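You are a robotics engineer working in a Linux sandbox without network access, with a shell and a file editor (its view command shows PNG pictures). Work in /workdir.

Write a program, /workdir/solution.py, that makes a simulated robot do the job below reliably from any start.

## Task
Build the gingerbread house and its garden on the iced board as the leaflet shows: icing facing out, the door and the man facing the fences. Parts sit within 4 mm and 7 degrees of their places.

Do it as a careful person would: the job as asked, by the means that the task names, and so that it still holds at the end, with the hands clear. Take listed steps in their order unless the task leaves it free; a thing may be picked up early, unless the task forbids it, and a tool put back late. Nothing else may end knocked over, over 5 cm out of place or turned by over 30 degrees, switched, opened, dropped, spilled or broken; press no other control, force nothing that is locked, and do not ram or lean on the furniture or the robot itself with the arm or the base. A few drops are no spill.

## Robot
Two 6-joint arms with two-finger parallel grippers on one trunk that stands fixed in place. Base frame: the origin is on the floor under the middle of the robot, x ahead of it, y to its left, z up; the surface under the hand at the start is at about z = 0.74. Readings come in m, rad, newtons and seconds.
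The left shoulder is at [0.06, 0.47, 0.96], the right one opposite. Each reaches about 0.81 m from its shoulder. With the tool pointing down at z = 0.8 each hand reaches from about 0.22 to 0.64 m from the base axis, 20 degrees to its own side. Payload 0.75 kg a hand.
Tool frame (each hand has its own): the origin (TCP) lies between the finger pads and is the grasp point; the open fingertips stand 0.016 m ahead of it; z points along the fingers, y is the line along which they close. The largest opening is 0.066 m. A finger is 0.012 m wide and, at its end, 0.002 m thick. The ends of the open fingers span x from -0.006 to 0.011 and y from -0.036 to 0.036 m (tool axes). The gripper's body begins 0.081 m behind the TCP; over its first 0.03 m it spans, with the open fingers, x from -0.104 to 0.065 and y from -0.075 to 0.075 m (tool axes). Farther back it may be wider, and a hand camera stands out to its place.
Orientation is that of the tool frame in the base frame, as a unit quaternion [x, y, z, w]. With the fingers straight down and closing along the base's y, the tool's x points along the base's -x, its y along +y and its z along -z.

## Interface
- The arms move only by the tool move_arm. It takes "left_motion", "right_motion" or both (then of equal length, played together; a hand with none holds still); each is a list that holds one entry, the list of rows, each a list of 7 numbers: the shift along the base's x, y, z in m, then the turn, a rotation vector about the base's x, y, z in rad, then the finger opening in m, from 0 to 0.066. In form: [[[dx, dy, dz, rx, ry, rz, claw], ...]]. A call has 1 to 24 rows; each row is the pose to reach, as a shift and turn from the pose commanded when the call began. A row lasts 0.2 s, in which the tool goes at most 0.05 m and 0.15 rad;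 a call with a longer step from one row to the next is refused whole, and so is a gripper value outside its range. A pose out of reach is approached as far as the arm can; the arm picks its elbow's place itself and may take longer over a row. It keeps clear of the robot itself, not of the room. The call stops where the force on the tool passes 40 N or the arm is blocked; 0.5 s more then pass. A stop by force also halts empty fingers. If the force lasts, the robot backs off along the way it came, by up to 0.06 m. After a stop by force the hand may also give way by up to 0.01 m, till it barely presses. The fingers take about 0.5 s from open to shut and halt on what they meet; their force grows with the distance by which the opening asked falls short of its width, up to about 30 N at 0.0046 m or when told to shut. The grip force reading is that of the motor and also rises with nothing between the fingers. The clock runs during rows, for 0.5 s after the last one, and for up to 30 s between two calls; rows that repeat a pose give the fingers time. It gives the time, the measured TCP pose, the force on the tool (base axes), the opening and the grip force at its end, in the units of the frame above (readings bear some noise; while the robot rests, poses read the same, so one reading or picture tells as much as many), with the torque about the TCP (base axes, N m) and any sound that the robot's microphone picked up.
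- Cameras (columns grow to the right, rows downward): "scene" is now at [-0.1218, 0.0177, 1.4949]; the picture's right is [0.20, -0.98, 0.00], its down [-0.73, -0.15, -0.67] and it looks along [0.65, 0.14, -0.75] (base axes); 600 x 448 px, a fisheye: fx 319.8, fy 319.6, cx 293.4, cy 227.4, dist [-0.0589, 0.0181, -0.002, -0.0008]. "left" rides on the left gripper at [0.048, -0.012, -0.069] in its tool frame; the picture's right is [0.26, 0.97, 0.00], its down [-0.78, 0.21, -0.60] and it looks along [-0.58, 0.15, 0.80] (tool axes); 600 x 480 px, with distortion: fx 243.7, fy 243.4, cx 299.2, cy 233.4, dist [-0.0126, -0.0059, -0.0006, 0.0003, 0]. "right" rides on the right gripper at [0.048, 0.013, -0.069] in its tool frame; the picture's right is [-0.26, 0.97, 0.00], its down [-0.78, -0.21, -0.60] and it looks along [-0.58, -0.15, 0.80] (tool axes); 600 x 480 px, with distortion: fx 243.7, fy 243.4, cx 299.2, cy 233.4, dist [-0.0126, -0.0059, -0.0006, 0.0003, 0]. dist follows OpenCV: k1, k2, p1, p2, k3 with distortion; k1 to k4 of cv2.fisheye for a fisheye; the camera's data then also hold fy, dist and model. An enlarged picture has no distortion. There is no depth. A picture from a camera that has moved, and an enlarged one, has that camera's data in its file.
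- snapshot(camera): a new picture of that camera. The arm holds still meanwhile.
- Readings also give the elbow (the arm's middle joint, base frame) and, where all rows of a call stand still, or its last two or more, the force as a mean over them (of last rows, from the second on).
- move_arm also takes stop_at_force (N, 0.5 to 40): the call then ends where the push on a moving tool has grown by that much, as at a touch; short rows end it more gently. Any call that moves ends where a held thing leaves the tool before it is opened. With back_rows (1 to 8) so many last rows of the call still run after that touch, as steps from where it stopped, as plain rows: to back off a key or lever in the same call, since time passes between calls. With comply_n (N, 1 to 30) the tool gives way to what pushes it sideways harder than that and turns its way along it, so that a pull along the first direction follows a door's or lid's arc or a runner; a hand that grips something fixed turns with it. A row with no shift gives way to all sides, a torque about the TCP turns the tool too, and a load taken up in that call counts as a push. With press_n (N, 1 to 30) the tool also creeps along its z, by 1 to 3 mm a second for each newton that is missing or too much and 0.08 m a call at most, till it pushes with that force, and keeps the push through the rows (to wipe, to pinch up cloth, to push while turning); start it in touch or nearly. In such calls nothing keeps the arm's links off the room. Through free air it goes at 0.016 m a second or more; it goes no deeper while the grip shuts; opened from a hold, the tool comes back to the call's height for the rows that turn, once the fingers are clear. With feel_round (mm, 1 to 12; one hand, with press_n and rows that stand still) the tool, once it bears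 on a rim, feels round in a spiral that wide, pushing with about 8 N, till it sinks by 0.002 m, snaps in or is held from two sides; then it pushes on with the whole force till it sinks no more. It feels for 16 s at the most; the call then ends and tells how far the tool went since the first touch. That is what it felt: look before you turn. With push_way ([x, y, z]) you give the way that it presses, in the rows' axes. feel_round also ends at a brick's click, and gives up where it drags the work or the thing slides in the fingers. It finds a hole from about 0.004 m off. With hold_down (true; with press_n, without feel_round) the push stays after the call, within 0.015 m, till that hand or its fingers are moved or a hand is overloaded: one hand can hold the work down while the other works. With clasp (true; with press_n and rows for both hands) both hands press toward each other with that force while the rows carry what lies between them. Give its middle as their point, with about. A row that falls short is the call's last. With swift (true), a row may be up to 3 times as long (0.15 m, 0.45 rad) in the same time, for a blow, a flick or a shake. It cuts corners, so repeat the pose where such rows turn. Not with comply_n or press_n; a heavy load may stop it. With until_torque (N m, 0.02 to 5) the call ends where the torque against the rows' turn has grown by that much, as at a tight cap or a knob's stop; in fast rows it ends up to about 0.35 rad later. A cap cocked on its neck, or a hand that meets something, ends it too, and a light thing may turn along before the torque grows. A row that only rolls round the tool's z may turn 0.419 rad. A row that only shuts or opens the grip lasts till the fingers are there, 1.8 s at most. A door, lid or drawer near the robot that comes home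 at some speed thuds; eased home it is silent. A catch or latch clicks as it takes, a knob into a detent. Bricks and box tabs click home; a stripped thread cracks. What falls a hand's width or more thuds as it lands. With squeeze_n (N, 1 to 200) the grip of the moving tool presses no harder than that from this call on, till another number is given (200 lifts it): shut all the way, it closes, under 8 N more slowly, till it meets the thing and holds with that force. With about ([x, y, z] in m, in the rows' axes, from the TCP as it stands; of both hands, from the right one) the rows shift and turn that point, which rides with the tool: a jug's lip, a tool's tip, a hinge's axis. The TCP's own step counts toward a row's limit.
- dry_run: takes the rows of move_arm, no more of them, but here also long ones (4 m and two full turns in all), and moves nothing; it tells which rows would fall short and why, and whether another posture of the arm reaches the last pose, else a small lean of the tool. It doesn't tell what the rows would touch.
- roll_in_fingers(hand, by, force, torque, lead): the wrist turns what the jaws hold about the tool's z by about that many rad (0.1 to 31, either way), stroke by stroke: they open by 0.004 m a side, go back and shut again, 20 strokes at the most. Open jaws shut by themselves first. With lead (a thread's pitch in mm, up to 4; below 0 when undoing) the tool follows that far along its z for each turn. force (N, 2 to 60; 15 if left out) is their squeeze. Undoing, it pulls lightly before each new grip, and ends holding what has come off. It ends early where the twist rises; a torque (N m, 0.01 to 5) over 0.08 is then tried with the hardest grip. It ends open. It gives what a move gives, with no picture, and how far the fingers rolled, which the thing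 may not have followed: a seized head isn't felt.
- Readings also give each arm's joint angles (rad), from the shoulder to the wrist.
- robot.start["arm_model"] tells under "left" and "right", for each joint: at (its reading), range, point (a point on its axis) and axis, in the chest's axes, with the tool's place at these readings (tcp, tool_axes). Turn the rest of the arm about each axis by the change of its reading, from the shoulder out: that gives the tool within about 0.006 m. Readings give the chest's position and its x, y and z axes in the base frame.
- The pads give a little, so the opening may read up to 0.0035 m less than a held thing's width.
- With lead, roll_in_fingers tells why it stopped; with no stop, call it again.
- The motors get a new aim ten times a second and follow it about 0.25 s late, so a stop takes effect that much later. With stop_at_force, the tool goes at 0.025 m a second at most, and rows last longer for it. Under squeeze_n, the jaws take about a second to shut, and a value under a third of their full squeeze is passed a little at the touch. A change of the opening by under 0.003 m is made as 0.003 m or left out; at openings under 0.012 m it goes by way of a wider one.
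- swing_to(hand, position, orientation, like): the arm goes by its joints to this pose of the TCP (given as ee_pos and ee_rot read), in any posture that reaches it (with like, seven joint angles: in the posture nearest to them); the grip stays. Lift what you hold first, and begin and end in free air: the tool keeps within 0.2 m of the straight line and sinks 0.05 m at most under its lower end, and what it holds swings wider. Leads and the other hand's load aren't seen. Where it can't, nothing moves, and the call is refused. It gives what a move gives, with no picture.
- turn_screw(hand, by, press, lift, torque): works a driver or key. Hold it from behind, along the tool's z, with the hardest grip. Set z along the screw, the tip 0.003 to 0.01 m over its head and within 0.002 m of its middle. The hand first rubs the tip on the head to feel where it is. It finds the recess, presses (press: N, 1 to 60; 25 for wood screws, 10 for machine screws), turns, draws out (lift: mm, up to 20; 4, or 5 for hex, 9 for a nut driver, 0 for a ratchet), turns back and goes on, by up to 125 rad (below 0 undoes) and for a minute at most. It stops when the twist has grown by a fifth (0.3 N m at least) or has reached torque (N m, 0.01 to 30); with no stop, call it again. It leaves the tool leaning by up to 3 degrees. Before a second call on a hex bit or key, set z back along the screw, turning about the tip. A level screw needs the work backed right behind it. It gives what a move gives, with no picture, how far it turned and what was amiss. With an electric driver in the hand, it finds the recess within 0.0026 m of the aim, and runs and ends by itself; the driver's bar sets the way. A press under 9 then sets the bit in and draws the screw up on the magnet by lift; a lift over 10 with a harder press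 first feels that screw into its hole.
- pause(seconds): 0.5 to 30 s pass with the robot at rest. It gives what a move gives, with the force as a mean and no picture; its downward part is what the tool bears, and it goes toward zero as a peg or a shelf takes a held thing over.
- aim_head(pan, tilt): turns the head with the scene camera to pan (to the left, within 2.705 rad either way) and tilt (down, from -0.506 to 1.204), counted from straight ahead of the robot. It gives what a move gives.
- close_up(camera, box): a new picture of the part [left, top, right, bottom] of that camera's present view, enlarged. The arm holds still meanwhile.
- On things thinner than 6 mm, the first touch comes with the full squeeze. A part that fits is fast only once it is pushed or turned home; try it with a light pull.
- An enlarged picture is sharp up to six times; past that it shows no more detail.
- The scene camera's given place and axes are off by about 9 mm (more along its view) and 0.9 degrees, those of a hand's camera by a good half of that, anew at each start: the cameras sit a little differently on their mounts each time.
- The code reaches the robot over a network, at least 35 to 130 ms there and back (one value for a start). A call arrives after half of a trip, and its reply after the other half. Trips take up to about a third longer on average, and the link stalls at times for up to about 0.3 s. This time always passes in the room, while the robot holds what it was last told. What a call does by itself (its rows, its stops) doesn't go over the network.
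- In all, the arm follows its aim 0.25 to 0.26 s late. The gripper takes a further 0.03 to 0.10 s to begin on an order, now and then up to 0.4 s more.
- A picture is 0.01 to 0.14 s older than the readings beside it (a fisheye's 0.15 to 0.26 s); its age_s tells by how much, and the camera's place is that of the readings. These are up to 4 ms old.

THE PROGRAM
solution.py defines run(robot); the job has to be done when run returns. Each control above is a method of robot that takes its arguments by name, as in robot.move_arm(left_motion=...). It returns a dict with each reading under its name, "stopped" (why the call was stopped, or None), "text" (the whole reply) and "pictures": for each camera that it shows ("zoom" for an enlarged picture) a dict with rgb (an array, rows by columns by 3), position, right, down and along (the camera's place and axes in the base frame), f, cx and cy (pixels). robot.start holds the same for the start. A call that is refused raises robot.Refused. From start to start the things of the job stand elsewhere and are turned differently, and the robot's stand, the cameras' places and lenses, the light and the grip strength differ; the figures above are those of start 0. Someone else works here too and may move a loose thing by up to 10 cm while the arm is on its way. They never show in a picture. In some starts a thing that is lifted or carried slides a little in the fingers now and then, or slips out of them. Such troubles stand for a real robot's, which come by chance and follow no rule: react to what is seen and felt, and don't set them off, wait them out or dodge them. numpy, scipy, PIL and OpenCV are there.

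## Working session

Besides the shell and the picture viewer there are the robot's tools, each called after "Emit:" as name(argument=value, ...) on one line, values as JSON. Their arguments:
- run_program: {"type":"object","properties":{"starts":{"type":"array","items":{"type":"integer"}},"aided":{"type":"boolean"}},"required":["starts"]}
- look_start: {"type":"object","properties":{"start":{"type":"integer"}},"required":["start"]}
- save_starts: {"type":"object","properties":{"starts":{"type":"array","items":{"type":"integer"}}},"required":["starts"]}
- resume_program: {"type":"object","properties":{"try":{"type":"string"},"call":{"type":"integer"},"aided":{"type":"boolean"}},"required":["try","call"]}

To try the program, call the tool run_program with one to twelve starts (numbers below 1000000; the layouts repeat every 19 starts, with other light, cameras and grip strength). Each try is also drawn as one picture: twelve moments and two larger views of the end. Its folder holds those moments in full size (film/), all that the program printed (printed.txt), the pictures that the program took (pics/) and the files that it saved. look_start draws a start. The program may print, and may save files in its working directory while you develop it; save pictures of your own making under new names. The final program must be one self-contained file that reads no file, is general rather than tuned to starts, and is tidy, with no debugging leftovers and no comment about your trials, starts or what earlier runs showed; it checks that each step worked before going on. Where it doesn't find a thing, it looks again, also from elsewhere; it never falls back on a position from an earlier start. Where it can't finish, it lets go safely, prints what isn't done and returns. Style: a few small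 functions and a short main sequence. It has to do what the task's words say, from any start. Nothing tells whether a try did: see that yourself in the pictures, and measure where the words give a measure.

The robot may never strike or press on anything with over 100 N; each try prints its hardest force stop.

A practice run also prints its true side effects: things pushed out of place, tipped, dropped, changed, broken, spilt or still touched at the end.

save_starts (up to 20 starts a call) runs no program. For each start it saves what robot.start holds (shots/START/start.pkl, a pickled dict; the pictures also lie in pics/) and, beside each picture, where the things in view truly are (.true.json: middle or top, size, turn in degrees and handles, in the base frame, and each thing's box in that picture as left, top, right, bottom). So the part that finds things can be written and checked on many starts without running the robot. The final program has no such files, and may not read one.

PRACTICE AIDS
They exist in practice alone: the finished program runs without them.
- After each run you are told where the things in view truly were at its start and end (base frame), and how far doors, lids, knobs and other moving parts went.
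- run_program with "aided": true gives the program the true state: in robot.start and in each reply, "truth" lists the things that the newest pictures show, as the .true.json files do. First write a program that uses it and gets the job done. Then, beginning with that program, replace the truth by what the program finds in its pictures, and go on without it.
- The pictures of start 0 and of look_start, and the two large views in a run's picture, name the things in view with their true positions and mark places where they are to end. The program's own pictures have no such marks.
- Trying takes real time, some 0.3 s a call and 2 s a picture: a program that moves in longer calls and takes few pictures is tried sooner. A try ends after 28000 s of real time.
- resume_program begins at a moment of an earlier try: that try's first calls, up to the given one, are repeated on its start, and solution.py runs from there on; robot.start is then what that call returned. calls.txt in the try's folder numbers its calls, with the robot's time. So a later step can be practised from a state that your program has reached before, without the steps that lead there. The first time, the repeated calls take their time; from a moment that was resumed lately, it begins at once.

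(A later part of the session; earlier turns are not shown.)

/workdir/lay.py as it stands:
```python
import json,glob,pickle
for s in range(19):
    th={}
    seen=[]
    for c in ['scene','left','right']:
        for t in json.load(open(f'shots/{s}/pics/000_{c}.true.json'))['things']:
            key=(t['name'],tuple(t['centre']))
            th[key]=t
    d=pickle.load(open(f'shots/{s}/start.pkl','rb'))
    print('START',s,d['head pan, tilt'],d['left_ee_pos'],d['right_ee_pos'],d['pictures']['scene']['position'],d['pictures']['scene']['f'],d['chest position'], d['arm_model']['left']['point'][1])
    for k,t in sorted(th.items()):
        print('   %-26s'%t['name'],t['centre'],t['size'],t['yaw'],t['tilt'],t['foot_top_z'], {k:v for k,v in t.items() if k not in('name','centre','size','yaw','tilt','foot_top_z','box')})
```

View /workdir/pics/sheet0.png

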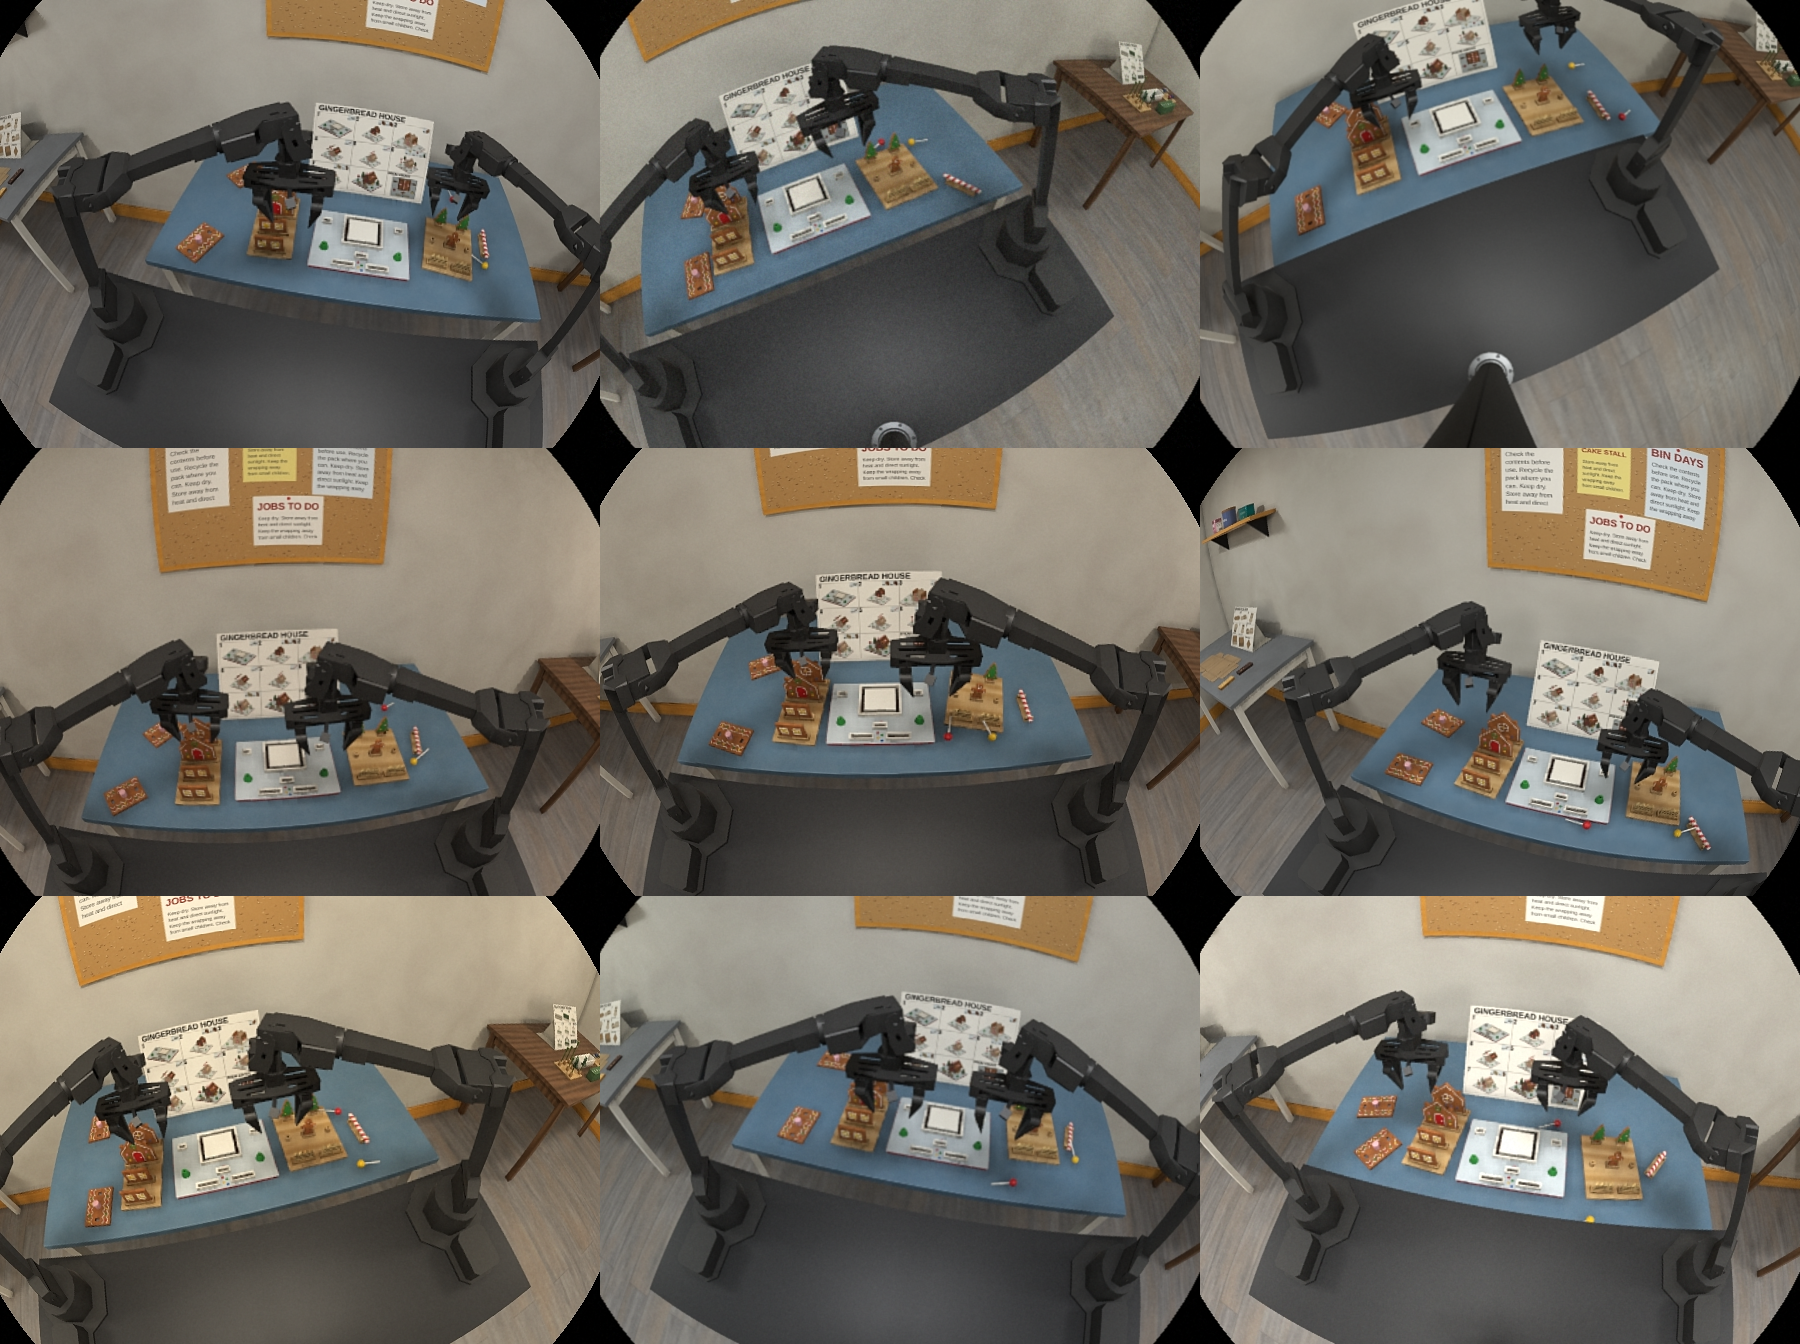

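```bash
cd /workdir && python3 lay.py > lay.txt; grep -E "START|lollipop|candy" lay.txt | cut -c1-130; grep -E "roof|iced" lay.txt | cut -c1-90
cat > solution.py <<'E'
import numpy as np
from PIL import Image
from scipy.spatial.transform import Rotation as R

def run(robot):
    s = robot.start
    l = np.array(s['left_ee_pos']); r = np.array(s['right_ee_pos'])
    dl = np.array([0.30, 0.55, 1.08]) - l
    dr = np.array([0.30, -0.55, 1.08]) - r
    n = 14
    o = robot.move_arm(left_motion=[[[*(dl*(i+1)/n),0,0,0,0.066] for i in range(n)]], right_motion=[[[*(dr*(i+1)/n),0,0,0,0.066] for i in range(n)]])
    print(o['text'])
    print({k:list(v.keys()) for k,v in o['pictures'].items()})
    o = robot.aim_head(pan=0.0, tilt=0.75)
    print(o['text'])
    o = robot.snapshot(camera='scene')
    print(o['text'])
    p = o['pictures']['scene']
    import cv2
    def proj(P):
        d = np.array(P)-p['position']
        c = np.array([d@p['right'], d@p['down'], d@p['along']])
        K = np.array([[p['f'],0,p['cx']],[0,p['fy'],p['cy']],[0,0,1]])
        return cv2.fisheye.projectPoints(c.reshape(1,1,3), np.zeros(3), np.zeros(3), K, np.array(p['dist']))[0].ravel()
    for P,h in [((0.80,-0.078,0.87),75),((0.498,-0.078,0.756),60),((0.5,0.19,0.79),55),((0.535,-0.4,0.77),55),((0.405,0.412,0.754),38)]:
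        u,v = proj(P)
        o = robot.close_up(camera='scene', box=[int(u-h),int(v-h*0.75),int(u+h),int(v+h*0.75)])
        print(o['text'])
        print({k:(v if k!='rgb' else v.shape) for k,v in o['pictures']['zoom'].items()})
    u,v = proj((0.80,-0.078,0.87))
    for dx in (-35,0,35):
        for dy in (-25,0,25):
            o = robot.close_up(camera='scene', box=[int(u+dx-30),int(v+dy-22),int(u+dx+30),int(v+dy+22)])
E
```

```text
START 0 [0.204, 0.843] [0.2715, 0.1003, 1.069] [0.4188, -0.2503, 1.0059] [-0.1218  0.0177  1.4949] 319.8 [-0.0001, -0.0002, 0.9603
   candy stick                [0.57, -0.519, 0.758] [0.013, 0.013, 0.126] -94.0 90 [0.752, 0.765] {}
   red lollipop               [0.799, -0.422, 0.748] [0.024, 0.024, 0.075] 64.0 81 [0.728, 0.769] {}
   yellow lollipop            [0.498, -0.486, 0.748] [0.024, 0.024, 0.075] 122.0 81 [0.725, 0.771] {}
START 1 [-0.438, 1.018] [0.337, 0.1046, 1.0] [0.3242, -0.1395, 1.055] [-0.1389 -0.0319  1.4807] 319.8 [0.0001, 0.0001, 0.9603] [0.
   candy stick                [0.339, -0.486, 0.758] [0.013, 0.013, 0.126] -57.0 90 [0.752, 0.765] {}
   red lollipop               [0.606, -0.315, 0.748] [0.024, 0.024, 0.075] 12.0 81 [0.726, 0.771] {}
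   yellow lollipop            [0.57, -0.458, 0.748] [0.024, 0.024, 0.075] 170.0 81 [0.725, 0.771] {}
START 2 [-0.384, 1.201] [0.3518, 0.001, 0.9518] [0.4095, -0.3946, 0.9983] [-0.1509 -0.0227  1.4683] 319.8 [0.0001, 0.0, 0.9601] [0
   candy stick                [0.366, -0.591, 0.758] [0.013, 0.013, 0.126] -91.0 90 [0.752, 0.765] {}
   red lollipop               [0.313, -0.67, 0.748] [0.024, 0.024, 0.075] 20.0 81 [0.727, 0.769] {}
   yellow lollipop            [0.575, -0.637, 0.748] [0.024, 0.024, 0.075] -22.0 81 [0.727, 0.769] {}
START 3 [-0.093, 0.635] [0.3185, 0.1524, 1.0562] [0.269, -0.1046, 1.0596] [-0.1098 -0.009   1.5142] 319.8 [0.0, 0.0002, 0.9599] [0
   candy stick                [0.505, -0.493, 0.758] [0.013, 0.013, 0.126] -105.0 90 [0.752, 0.765] {}
   red lollipop               [0.701, -0.452, 0.748] [0.024, 0.024, 0.075] 15.0 81 [0.726, 0.77] {}
   yellow lollipop            [0.426, -0.468, 0.772] [0.024, 0.024, 0.075] -110.0 139 [0.733, 0.81] {}
START 4 [-0.019, 0.796] [0.3758, 0.1808, 1.0058] [0.2767, -0.0828, 1.058] [-0.1172 -0.0017  1.4991] 319.8 [0.0001, 0.0, 0.9601] [0
   candy stick                [0.459, -0.423, 0.758] [0.013, 0.013, 0.126] -90.0 90 [0.752, 0.765] {}
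   red lollipop               [0.391, -0.166, 0.758] [0.024, 0.024, 0.075] 115.0 102 [0.736, 0.78] {}
   yellow lollipop            [0.367, -0.274, 0.772] [0.024, 0.024, 0.075] 169.0 139 [0.733, 0.811] {}
START 5 [0.326, 0.595] [0.3678, 0.2504, 1.0835] [0.3391, -0.0936, 0.986] [-0.113   0.0318  1.5182] 319.8 [-0.0, -0.0, 0.9601] [0.0
   candy stick                [0.348, -0.414, 0.758] [0.013, 0.013, 0.126] -59.0 90 [0.752, 0.765] {}
   red lollipop               [0.337, -0.035, 0.748] [0.024, 0.024, 0.075] 141.0 81 [0.727, 0.769] {}
   yellow lollipop            [0.353, -0.364, 0.757] [0.024, 0.024, 0.075] 51.0 100 [0.736, 0.778] {}
START 6 [-0.286, 0.836] [0.3195, 0.1515, 1.0538] [0.2663, -0.111, 1.0634] [-0.1231 -0.0247  1.4954] 319.8 [-0.0001, -0.0001, 0.959
   candy stick                [0.444, -0.404, 0.758] [0.013, 0.013, 0.126] -87.0 90 [0.752, 0.765] {}
   red lollipop               [0.544, -0.345, 0.753] [0.024, 0.024, 0.075] 165.0 92 [0.736, 0.771] {}
   yellow lollipop            [0.317, -0.382, 0.748] [0.024, 0.024, 0.075] -20.0 81 [0.726, 0.771] {}
START 7 [0.211, 0.848] [0.2694, 0.1064, 1.067] [0.2696, -0.1033, 1.0612] [-0.1223  0.0182  1.4944] 319.8 [0.0, 0.0001, 0.96] [0.06
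   candy stick                [0.564, -0.447, 0.758] [0.013, 0.013, 0.126] -103.0 90 [0.752, 0.765] {}
   red lollipop               [0.349, -0.207, 0.748] [0.024, 0.024, 0.075] 16.0 81 [0.725, 0.771] {}
   yellow lollipop            [0.497, -0.449, 0.759] [0.024, 0.024, 0.075] 125.0 104 [0.734, 0.785] {}
START 8 [0.169, 0.883] [0.3307, 0.2557, 1.0466] [0.3461, -0.0666, 1.0239] [-0.1237  0.0142  1.4914] 319.8 [0.0, -0.0001, 0.96] [0.
   candy stick                [0.43, -0.418, 0.758] [0.013, 0.013, 0.126] -128.0 90 [0.752, 0.765] {}
   red lollipop               [0.525, -0.063, 0.752] [0.024, 0.024, 0.075] 28.0 90 [0.736, 0.769] {}
   yellow lollipop            [0.211, -0.173, 0.748] [0.024, 0.024, 0.075] -180.0 81 [0.726, 0.77] {}
START 9 [-0.297, 1.148] [0.3142, 0.1617, 1.08] [0.3186, -0.1519, 1.0559] [-0.145  -0.0189  1.4714] 319.8 [-0.0, 0.0, 0.9601] [0.06
   candy stick                [0.42, -0.474, 0.758] [0.013, 0.013, 0.126] -56.0 90 [0.752, 0.765] {}
   red lollipop               [0.436, -0.396, 0.754] [0.024, 0.024, 0.075] 41.0 94 [0.738, 0.771] {}
   yellow lollipop            [0.483, -0.219, 0.748] [0.024, 0.024, 0.075] -86.0 81 [0.725, 0.771] {}
START 10 [-0.112, 1.084] [0.3478, 0.0562, 0.9949] [0.4001, -0.3082, 1.0385] [-0.1373 -0.0078  1.4758] 319.8 [-0.0001, -0.0001, 0.9
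   candy stick                [0.469, -0.559, 0.758] [0.013, 0.013, 0.126] -102.0 90 [0.752, 0.765] {}
   red lollipop               [0.33, -0.262, 0.748] [0.024, 0.024, 0.075] 178.0 81 [0.727, 0.769] {}
   yellow lollipop            [0.491, -0.71, 0.748] [0.024, 0.024, 0.075] 20.0 81 [0.727, 0.77] {}
START 11 [0.311, 1.166] [0.3134, 0.1639, 1.0698] [0.3319, -0.1187, 1.0058] [-0.1466  0.0194  1.4703] 319.8 [-0.0001, 0.0, 0.96] [0
   candy stick                [0.366, -0.396, 0.758] [0.013, 0.013, 0.126] -100.0 90 [0.752, 0.765] {}
   red lollipop               [0.666, -0.092, 0.748] [0.024, 0.024, 0.075] -7.0 81 [0.725, 0.771] {}
   yellow lollipop            [0.638, -0.365, 0.752] [0.024, 0.024, 0.075] 140.0 90 [0.737, 0.767] {}
START 12 [-0.171, 1.201] [0.3466, 0.0612, 0.9824] [0.4743, -0.3193, 0.9832] [-0.1473 -0.0104  1.4683] 319.8 [0.0, -0.0, 0.96] [0.0
   candy stick                [0.426, -0.572, 0.758] [0.013, 0.013, 0.126] -116.0 90 [0.752, 0.765] {}
   red lollipop               [0.518, -0.166, 0.748] [0.024, 0.024, 0.075] -175.0 81 [0.729, 0.768] {}
   yellow lollipop            [0.519, -0.367, 0.753] [0.024, 0.024, 0.075] -137.0 92 [0.735, 0.772] {}
START 13 [0.379, 1.201] [0.3279, 0.1313, 1.0161] [0.331, -0.1219, 1.0017] [-0.1507  0.0224  1.4682] 319.8 [-0.0001, -0.0002, 0.959
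   candy stick                [0.34, -0.431, 0.758] [0.013, 0.013, 0.126] -115.0 90 [0.752, 0.765] {}
   red lollipop               [0.592, -0.409, 0.748] [0.024, 0.024, 0.075] 136.0 81 [0.728, 0.768] {}
   yellow lollipop            [0.595, -0.19, 0.753] [0.024, 0.024, 0.075] 145.0 92 [0.735, 0.771] {}
START 14 [0.112, 0.806] [0.2746, 0.0877, 1.0714] [0.3586, -0.213, 1.0438] [-0.1184  0.01    1.4981] 319.8 [0.0001, -0.0002, 0.9599
   candy stick                [0.433, -0.526, 0.758] [0.013, 0.013, 0.126] -86.0 90 [0.752, 0.765] {}
   red lollipop               [0.771, -0.345, 0.748] [0.024, 0.024, 0.075] 71.0 81 [0.726, 0.771] {}
   yellow lollipop            [0.646, -0.66, 0.748] [0.024, 0.024, 0.075] 21.0 81 [0.727, 0.77] {}
START 15 [0.284, 0.965] [0.3307, 0.1238, 1.0245] [0.3527, -0.2232, 1.0444] [-0.1312  0.0221  1.4847] 319.8 [-0.0001, -0.0001, 0.96
   candy stick                [0.433, -0.516, 0.758] [0.013, 0.013, 0.126] -100.0 90 [0.752, 0.765] {}
   red lollipop               [0.731, -0.502, 0.748] [0.024, 0.024, 0.075] 22.0 81 [0.728, 0.769] {}
   yellow lollipop            [0.38, -0.685, 0.752] [0.024, 0.024, 0.075] 27.0 90 [0.735, 0.769] {}
START 16 [0.223, 1.108] [0.3071, 0.1758, 1.0647] [0.3267, -0.1332, 1.0065] [-0.1405  0.0152  1.4742] 319.8 [-0.0, 0.0, 0.9602] [0.
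   candy stick                [0.386, -0.415, 0.758] [0.013, 0.013, 0.126] -103.0 90 [0.752, 0.765] {}
   red lollipop               [0.588, -0.157, 0.748] [0.024, 0.024, 0.075] 156.0 81 [0.73, 0.767] {}
   yellow lollipop            [0.704, -0.34, 0.748] [0.024, 0.024, 0.075] 65.0 81 [0.727, 0.769] {}
START 17 [0.024, 1.049] [0.3591, 0.2134, 1.0424] [0.2755, -0.0849, 1.0728] [-0.1341  0.0017  1.4783] 319.8 [0.0, 0.0, 0.9601] [0.0
   candy stick                [0.402, -0.397, 0.758] [0.013, 0.013, 0.126] -109.0 90 [0.752, 0.765] {}
   red lollipop               [0.329, -0.32, 0.755] [0.024, 0.024, 0.075] 49.0 96 [0.735, 0.776] {}
   yellow lollipop            [0.466, -0.35, 0.756] [0.024, 0.024, 0.075] 2.0 97 [0.736, 0.776] {}
START 18 [0.461, 0.834] [0.3636, 0.2053, 0.9998] [0.28, -0.0693, 1.0635] [-0.1286  0.0389  1.4957] 319.8 [-0.0001, -0.0, 0.9601] [
   candy stick                [0.552, -0.375, 0.758] [0.013, 0.013, 0.126] -82.0 90 [0.752, 0.765] {}
   red lollipop               [0.285, -0.368, 0.748] [0.024, 0.024, 0.075] 127.0 81 [0.73, 0.767] {}
   yellow lollipop            [0.62, -0.427, 0.748] [0.024, 0.024, 0.075] 81.0 81 [0.726, 0.771] {}
   gingerbread roof           [0.405, 0.412, 0.754] [0.095, 0.132, 0.028] -114.0 0 [0.74, 
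   gingerbread roof           [0.749, 0.36, 0.754] [0.095, 0.132, 0.028] 51.0 0 [0.74, 0.7
   iced board                 [0.498, -0.078, 0.756] [0.3, 0.224, 0.032] -90.0 0 [0.74, 0.
   gingerbread roof           [0.382, 0.356, 0.754] [0.095, 0.132, 0.028] -90.0 0 [0.74, 0
   gingerbread roof           [0.675, 0.341, 0.754] [0.095, 0.132, 0.028] 69.0 0 [0.74, 0.
   iced board                 [0.462, -0.042, 0.756] [0.3, 0.224, 0.032] -90.0 0 [0.74, 0.
   gingerbread roof           [0.352, 0.342, 0.754] [0.095, 0.132, 0.028] -90.0 0 [0.74, 0
   gingerbread roof           [0.715, 0.247, 0.754] [0.095, 0.132, 0.028] 126.0 0 [0.74, 0
   iced board                 [0.427, -0.148, 0.756] [0.3, 0.224, 0.032] -90.0 0 [0.74, 0.
   gingerbread roof           [0.361, 0.459, 0.754] [0.095, 0.132, 0.028] 36.0 0 [0.74, 0.
   gingerbread roof           [0.642, 0.375, 0.754] [0.095, 0.132, 0.028] -133.0 0 [0.74, 
   iced board                 [0.462, -0.042, 0.756] [0.3, 0.224, 0.032] -90.0 0 [0.74, 0.
   gingerbread roof           [0.362, 0.487, 0.754] [0.095, 0.132, 0.028] 167.0 0 [0.74, 0
   gingerbread roof           [0.676, 0.441, 0.754] [0.095, 0.132, 0.028] -155.0 0 [0.74, 
   iced board                 [0.462, 0.028, 0.756] [0.3, 0.224, 0.032] -90.0 0 [0.74, 0.7
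   gingerbread roof           [0.369, 0.502, 0.754] [0.095, 0.132, 0.028] 1.0 0 [0.74, 0.7
   gingerbread roof           [0.604, 0.493, 0.754] [0.095, 0.132, 0.028] 166.0 0 [0.74, 0
   iced board                 [0.462, 0.028, 0.756] [0.3, 0.224, 0.032] -90.0 0 [0.74, 0.7
   gingerbread roof           [0.375, 0.443, 0.754] [0.095, 0.132, 0.028] -93.0 0 [0.74, 0
   gingerbread roof           [0.721, 0.474, 0.754] [0.095, 0.132, 0.028] 91.0 0 [0.74, 0.
   iced board                 [0.462, 0.028, 0.756] [0.3, 0.224, 0.032] -90.0 0 [0.74, 0.7
   gingerbread roof           [0.426, 0.435, 0.754] [0.095, 0.132, 0.028] -95.0 0 [0.74, 0
   gingerbread roof           [0.756, 0.422, 0.754] [0.095, 0.132, 0.028] 176.0 0 [0.74, 0
   iced board                 [0.498, -0.007, 0.756] [0.3, 0.224, 0.032] -90.0 0 [0.74, 0.
   gingerbread roof           [0.338, 0.443, 0.754] [0.095, 0.132, 0.028] -121.0 0 [0.74, 
   gingerbread roof           [0.5, 0.518, 0.754] [0.095, 0.132, 0.028] 13.0 0 [0.74, 0.76
   iced board                 [0.392, 0.028, 0.756] [0.3, 0.224, 0.032] -90.0 0 [0.74, 0.7
   gingerbread roof           [0.418, 0.406, 0.754] [0.095, 0.132, 0.028] -31.0 0 [0.74, 0
   gingerbread roof           [0.771, 0.365, 0.754] [0.095, 0.132, 0.028] -11.0 0 [0.74, 0
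   iced board                 [0.533, -0.042, 0.756] [0.3, 0.224, 0.032] -90.0 0 [0.74, 0.
   gingerbread roof           [0.396, 0.316, 0.754] [0.095, 0.132, 0.028] -90.0 0 [0.74, 0
   gingerbread roof           [0.677, 0.358, 0.754] [0.095, 0.132, 0.028] -106.0 0 [0.74, 
   iced board                 [0.462, -0.113, 0.756] [0.3, 0.224, 0.032] -90.0 0 [0.74, 0.
   gingerbread roof           [0.382, 0.547, 0.754] [0.095, 0.132, 0.028] -52.0 0 [0.74, 0
   gingerbread roof           [0.616, 0.484, 0.754] [0.095, 0.132, 0.028] 158.0 0 [0.74, 0
   iced board                 [0.462, 0.028, 0.756] [0.3, 0.224, 0.032] -90.0 0 [0.74, 0.7
   gingerbread roof           [0.353, 0.386, 0.754] [0.095, 0.132, 0.028] -47.0 0 [0.74, 0
   gingerbread roof           [0.599, 0.341, 0.754] [0.095, 0.132, 0.028] -126.0 0 [0.74, 
   iced board                 [0.392, -0.113, 0.756] [0.3, 0.224, 0.032] -90.0 0 [0.74, 0.
   gingerbread roof           [0.347, 0.391, 0.754] [0.095, 0.132, 0.028] -90.0 0 [0.74, 0
   gingerbread roof           [0.565, 0.474, 0.754] [0.095, 0.132, 0.028] 73.0 0 [0.74, 0.
   iced board                 [0.427, -0.007, 0.756] [0.3, 0.224, 0.032] -90.0 0 [0.74, 0.
   gingerbread roof           [0.346, 0.371, 0.754] [0.095, 0.132, 0.028] -93.0 0 [0.74, 0
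   gingerbread roof           [0.681, 0.364, 0.754] [0.095, 0.132, 0.028] -134.0 0 [0.74, 
   iced board                 [0.462, -0.113, 0.756] [0.3, 0.224, 0.032] -90.0 0 [0.74, 0.
   gingerbread roof           [0.347, 0.32, 0.754] [0.095, 0.132, 0.028] -90.0 0 [0.74, 0.
   gingerbread roof           [0.681, 0.361, 0.754] [0.095, 0.132, 0.028] 69.0 0 [0.74, 0.
   iced board                 [0.427, -0.078, 0.756] [0.3, 0.224, 0.032] -90.0 0 [0.74, 0.
   gingerbread roof           [0.32, 0.533, 0.754] [0.095, 0.132, 0.028] -97.0 0 [0.74, 0.
   gingerbread roof           [0.595, 0.447, 0.754] [0.095, 0.132, 0.028] 119.0 0 [0.74, 0
   iced board                 [0.392, 0.028, 0.756] [0.3, 0.224, 0.032] -90.0 0 [0.74, 0.7
   gingerbread roof           [0.361, 0.487, 0.754] [0.095, 0.132, 0.028] 54.0 0 [0.74, 0.
   gingerbread roof           [0.542, 0.546, 0.754] [0.095, 0.132, 0.028] -173.0 0 [0.74, 
   iced board                 [0.462, 0.028, 0.756] [0.3, 0.224, 0.032] -90.0 0 [0.74, 0.7
   gingerbread roof           [0.307, 0.509, 0.754] [0.095, 0.132, 0.028] 115.0 0 [0.74, 0
   gingerbread roof           [0.555, 0.554, 0.754] [0.095, 0.132, 0.028] 172.0 0 [0.74, 0
   iced board                 [0.392, 0.028, 0.756] [0.3, 0.224, 0.032] -90.0 0 [0.74, 0.7
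```

Emit:
run_program(starts=[0], aided=true)

```text
start 0: the program ran to its end; ended at 6 s after 17 calls; force stops 0; side effects: none; picture: runs/003_start0/film.png
truly, at the start (base frame, m): iced board middle [0.498, -0.078, 0.756], turned -90.0 degrees; gingerbread door gable middle [0.552, 0.199, 0.812], turned -85.0 degrees; gingerbread window gable middle [0.623, 0.206, 0.812], turned -85.0 degrees; gingerbread side wall middle [0.413, 0.187, 0.783], turned -85.0 degrees; gingerbread side wall middle [0.483, 0.193, 0.783], turned -85.0 degrees; gingerbread roof middle [0.405, 0.412, 0.754], turned -114.0 degrees; gingerbread roof middle [0.749, 0.36, 0.754], turned 51.0 degrees; biscuit tree middle [0.625, -0.343, 0.793], turned -98.0 degrees; biscuit tree middle [0.613, -0.426, 0.793], turned -98.0 degrees; gingerbread man middle [0.535, -0.372, 0.786], turned -98.0 degrees; wafer fence middle [0.457, -0.319, 0.772], turned -98.0 degrees; wafer fence middle [0.445, -0.402, 0.772], turned -98.0 degrees; red lollipop middle [0.799, -0.422, 0.748], turned 64.0 degrees; yellow lollipop middle [0.498, -0.486, 0.748], turned 122.0 degrees; candy stick middle [0.57, -0.519, 0.758], turned -94.0 degrees; trimmings stand middle [0.535, -0.372, 0.754], turned -98.0 degrees
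truly, at the end (base frame, m): iced board middle [0.498, -0.078, 0.756], turned -90.0 degrees; gingerbread door gable middle [0.552, 0.199, 0.812], turned -85.0 degrees; gingerbread window gable middle [0.623, 0.206, 0.812], turned -85.0 degrees; gingerbread side wall middle [0.413, 0.187, 0.783], turned -85.0 degrees; gingerbread side wall middle [0.483, 0.193, 0.783], turned -85.0 degrees; gingerbread roof middle [0.405, 0.412, 0.754], turned -114.0 degrees; gingerbread roof middle [0.749, 0.36, 0.754], turned 51.0 degrees; biscuit tree middle [0.625, -0.343, 0.793], turned -98.0 degrees; biscuit tree middle [0.613, -0.426, 0.793], turned -98.0 degrees; gingerbread man middle [0.535, -0.372, 0.786], turned -98.0 degrees; wafer fence middle [0.457, -0.319, 0.772], turned -98.0 degrees; wafer fence middle [0.445, -0.402, 0.772], turned -98.0 degrees; red lollipop middle [0.799, -0.422, 0.748], turned 64.0 degrees; yellow lollipop middle [0.498, -0.486, 0.748], turned 122.0 degrees; candy stick middle [0.57, -0.519, 0.758], turned -94.0 degrees; candy rest middle [0.57, -0.519, 0.748], turned -94.0 degrees
18]
chest position: [-0.0001, -0.0002, 0.9603]
chest axes: [[1.0, 0.0, 0.0], [0.0, 1.0, 0.0], [0.0, 0.0, 1.0]]
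head pan, tilt: [0.204, 0.843]
{}
time: 4.6
left_ee_pos: [0.2988, 0.5499, 1.0851]
left_ee_rot: [0.001, 1.0, -0.002, -0.006]
left_wrist_force: [-2.0, 0.0, -1.2]
left_moment: [-0.01, 0.04, 0.0]
left_finger_gap: 0.066
left_gripper_force: 0.1
left_joint angles: [-0.321, -0.344, 0.0, 1.84, -0.002, 1.658, -0.325]
left_elbow: [0.0171, 0.456, 1.2628]
right_ee_pos: [0.3006, -0.5481, 1.0787]
right_ee_rot: [-0.002, 1.0, 0.005, -0.011]
right_wrist_force: [0.1, 0.1, -2.1]
right_moment: [-0.02, -0.07, 0.02]
right_finger_gap: 0.066
right_gripper_force: 0.0
right_joint angles: [-0.316, -0.332, 0.0, 1.852, 0.003, 1.649, -0.319]
right_elbow: [0.021, -0.4567, 1.2629]
chest position: [-0.0001, -0.0002, 0.9603]
chest axes: [[1.0, 0.0, 0.0], [0.0, 1.0, 0.0], [0.0, 0.0, 1.0]]
head pan, tilt: [0.002, 0.752]
taken
3.72 times; it has an f, cx and cy of its own
{'position': array([-1.1480e-01,  1.0000e-04,  1.5031e+00]), 'right': array([ 0.0016, -1.    ,  0.    ]), 'down': array([-0.6828, -0.0011, -0.7307]), 'along': array([ 0.7306,  0.0011, -0.6828]), 'f': 1190.6, 'cx': 205.7, 'cy': 490.2, 'age_s': 0.21, 'rgb': (600, 600, 3)}
4.75 times; it has an f, cx and cy of its own
{'position': array([-1.1480e-01,  1.0000e-04,  1.5031e+00]), 'right': array([ 0.0016, -1.    ,  0.    ]), 'down': array([-0.6827, -0.0011, -0.7307]), 'along': array([ 0.7307,  0.0011, -0.6827]), 'f': 1517.5, 'cx': 168.6, 'cy': 90.3, 'age_s': 0.203, 'rgb': (600, 600, 3)}
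5.01 times; it has an f, cx and cy of its own
{'position': array([-1.1480e-01,  1.0000e-04,  1.5031e+00]), 'right': array([ 0.0015, -1.    ,  0.    ]), 'down': array([-0.6827, -0.0011, -0.7307]), 'along': array([ 0.7307,  0.0011, -0.6827]), 'f': 1602.6, 'cx': 642.1, 'cy': 119.4, 'age_s': 0.216, 'rgb': (600, 600, 3)}
4.33 times; it has an f, cx and cy of its own
{'position': array([-1.1480e-01,  1.0000e-04,  1.5031e+00]), 'right': array([ 0.0015, -1.    ,  0.    ]), 'down': array([-0.6827, -0.0011, -0.7307]), 'along': array([ 0.7307,  0.0011, -0.6827]), 'f': 1385.9, 'cx': -298.6, 'cy': 156.8, 'age_s': 0.22, 'rgb': (600, 600, 3)}
5.84 times; it has an f, cx and cy of its own
{'position': array([-1.1480e-01,  1.0000e-04,  1.5031e+00]), 'right': array([ 0.0015, -1.    ,  0.    ]), 'down': array([-0.6827, -0.0011, -0.7307]), 'along': array([ 0.7307,  0.0011, -0.6827]), 'f': 1867.8, 'cx': 1193.1, 'cy': -114.1, 'age_s': 0.2, 'rgb': (600, 600, 3)}
```

```bash
cd /workdir && ls -R runs/003_start0 && cat runs/003_start0/calls.txt && head -c 2500 runs/003_start0/printed.txt
```

```text
runs/003_start0:
calls.txt
film
film.png
pics
printed.txt
solution.py

runs/003_start0/film:
00_0s.png
01_0s.png
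02_0s.png
03_5s.png
04_5s.png
05_5s.png
06_5s.png
07_5s.png
08_5s.png
09_6s.png
10_6s.png
11_6s.png

runs/003_start0/pics:
000_left.json
000_left.png
000_right.json
000_right.png
000_scene.json
000_scene.png
003_scene.json
003_scene.png
004_zoom.json
004_zoom.png
005_zoom.json
005_zoom.png
006_zoom.json
006_zoom.png
007_zoom.json
007_zoom.png
008_zoom.json
008_zoom.png
009_zoom.json
009_zoom.png
010_zoom.json
010_zoom.png
011_zoom.json
011_zoom.png
012_zoom.json
012_zoom.png
013_zoom.json
013_zoom.png
014_zoom.json
014_zoom.png
015_zoom.json
015_zoom.png
016_zoom.json
016_zoom.png
017_zoom.json
017_zoom.png
1 3.4 s move_arm
2 4.6 s aim_head
3 4.6 s snapshot
4 4.7 s close_up
5 4.8 s close_up
6 4.9 s close_up
7 5.0 s close_up
8 5.0 s close_up
9 5.1 s close_up
10 5.2 s close_up
11 5.2 s close_up
12 5.3 s close_up
13 5.4 s close_up
14 5.4 s close_up
15 5.5 s close_up
16 5.6 s close_up
17 5.7 s close_up
time: 3.4
left_ee_pos: [0.2985, 0.5497, 1.0848]
left_ee_rot: [0.001, 1.0, -0.002, -0.006]
left_wrist_force: [-2.0, -0.6, -2.1]
left_moment: [0.03, 0.05, 0.04]
left_finger_gap: 0.066
left_gripper_force: 0.1
left_joint angles: [-0.321, -0.344, 0.0, 1.841, -0.002, 1.658, -0.323]
left_elbow: [0.0171, 0.456, 1.2628]
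right_ee_pos: [0.3006, -0.548, 1.0783]
right_ee_rot: [-0.001, 1.0, 0.005, -0.012]
right_wrist_force: [0.7, -0.1, -2.0]
right_moment: [-0.05, -0.11, 0.03]
right_finger_gap: 0.066
right_gripper_force: 0.1
right_joint angles: [-0.316, -0.332, 0.0, 1.852, 0.002, 1.648, -0.318]
right_elbow: [0.021, -0.4567, 1.2629]
left joints allow a turn about the tool's z of: [2.618, -3.316]
right joints allow a turn about the tool's z of: [3.316, -2.618]
chest position: [-0.0001, -0.0002, 0.9603]
chest axes: [[1.0, 0.0, 0.0], [0.0, 1.0, 0.0], [0.0, 0.0, 1.0]]
head pan, tilt: [0.204, 0.843]
{}
time: 4.6
left_ee_pos: [0.2988, 0.5499, 1.0851]
left_ee_rot: [0.001, 1.0, -0.002, -0.006]
left_wrist_force: [-2.0, 0.0, -1.2]
left_moment: [-0.01, 0.04, 0.0]
left_finger_gap: 0.066
left_gripper_force: 0.1
left_joint angles: [-0.321, -0.344, 0.0, 1.84, -0.002, 1.658, -0.325]
left_elbow: [0.0171, 0.456, 1.2628]
right_ee_pos: [0.3006, -0.5481, 1.0787]
right_ee_rot: [-0.002, 1.0, 0.005, -0.011]
right_wrist_force: [0.1, 0.1, -2.1]
right_moment: [-0.02, -0.07, 0.02]
right_finger_gap: 0.066
right_gripper_force: 0.0
right_joint angles: [-0.316, -0.332, 0.0, 1.852, 0.003, 1.649, -0.319]
right_elbow: [0.021, -0.4567, 1.2629]
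chest position: [-0.0001, -0.0002, 0.9603]
chest axes: [[1.0, 0.0, 0.0], [0.0, 1.0, 0.0], [0.0, 0.0, 1.0]]
head pan, tilt: [0.002, 0.752]
taken
3.72 times; it has an f, cx and cy of its own
{'position': array([-1.1480e-01,  1.0000e-04,  1.5031e+00]), 'right': array([ 0.0016, -1.    ,  0.    ]), 'down': array([-0.6828, -0.0011, -0.7307]), 'along': array([ 0.7306,  0.0011, -0.6828]), 'f': 1190.6, 'cx': 205.7, 'cy': 490.2, 'age_s': 0.21, 'rgb': (600, 600, 3)}
4.75 times; it has an f, cx and cy of its own
{'position': array([-1.1480e-01,  1.0000e-04,  1.5031e+00]), 'right': array([ 0.0016, -1.    ,  0.    ]), 'down': array([-0.6827, -0.0011, -0.7307]), 'along': array([ 0.7307,  0.0011, -0.6827]), 'f': 1517.5, 'cx': 168.6, 'cy': 90.3, 'age_s': 0.203, 'rgb': (600, 600, 3)}
5.01 times; it has an f, cx and cy of its own
{'position': array([-1.1480e-01,  1.0000e-04,  1.5031e+00]), 'right': array([ 0.0015, -1.    ,  0.    ]), 'down': array([-0.6827, -0.0011, -0.7307]), 'along':
```

View /workdir/runs/003_start0/film.png

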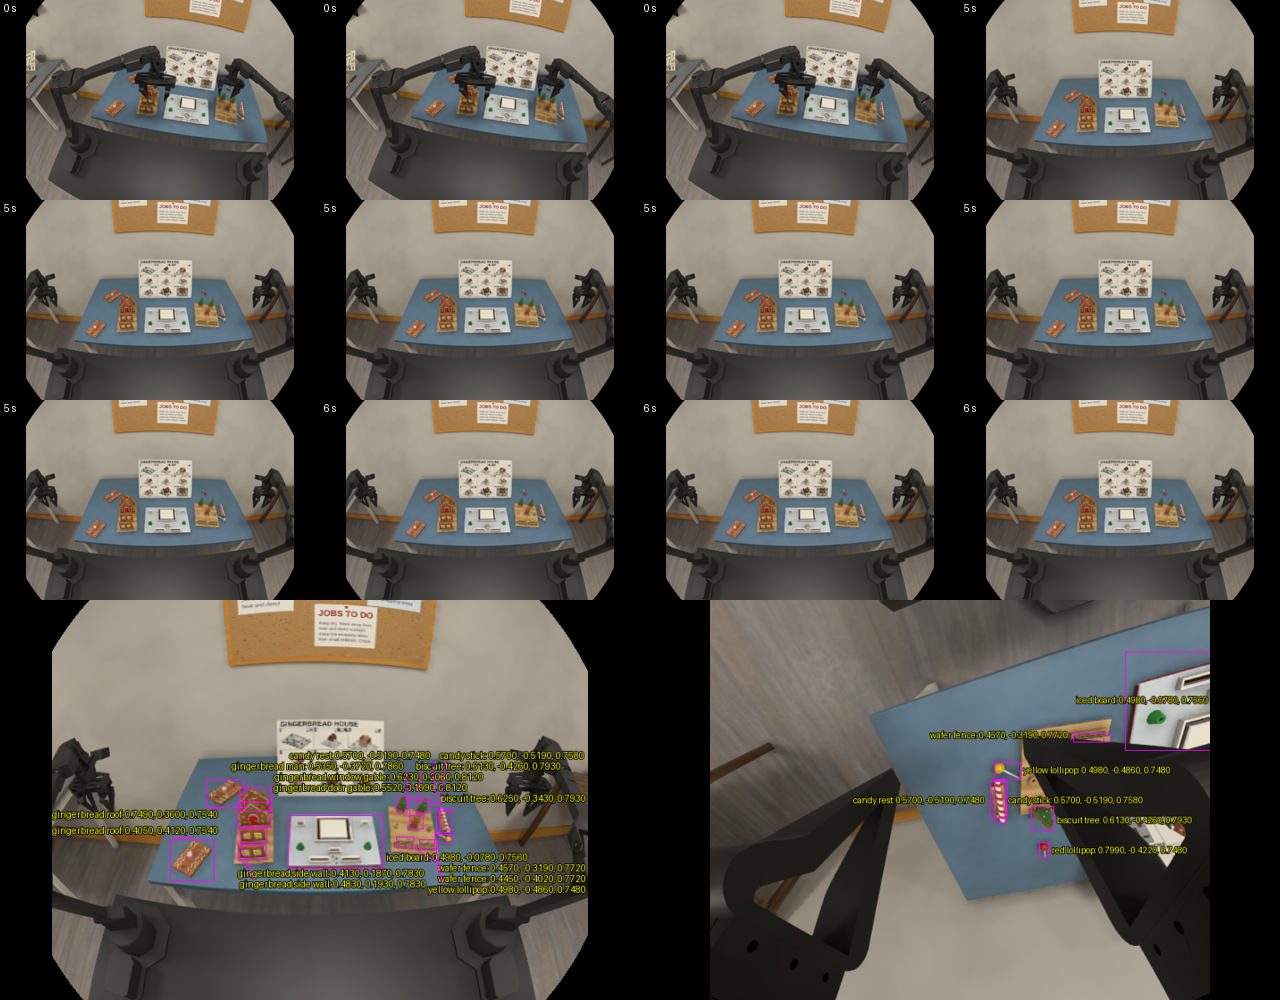

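```bash
cd /workdir && cat > mont.py <<'E'
import sys
from PIL import Image, ImageDraw
def mont(files,out,cols=3,scale=1.0):
    ims=[Image.open(f).convert('RGB') for f in files]
    w=max(i.width for i in ims); h=max(i.height for i in ims)
    rows=(len(ims)+cols-1)//cols
    W=Image.new('RGB',(w*cols,h*rows))
    for i,im in enumerate(ims):
        d=ImageDraw.Draw(im); d.text((3,3),files[i].split('/')[-1],fill=(255,255,0))
        W.paste(im,((i%cols)*w,(i//cols)*h))
    if scale!=1: W=W.resize((int(W.width*scale),int(W.height*scale)),Image.LANCZOS)
    W.save(out)
if __name__=='__main__':
    mont(sys.argv[4:],sys.argv[1],int(sys.argv[2]),float(sys.argv[3]))
E
python3 mont.py pics/m.png 2 1.3 runs/003_start0/pics/00[4-7]_zoom.png; python3 mont.py pics/m2.png 3 1 runs/003_start0/pics/0{09,12,15,10,13,16,11,14,17}_zoom.png
```

```text
(no output)
```

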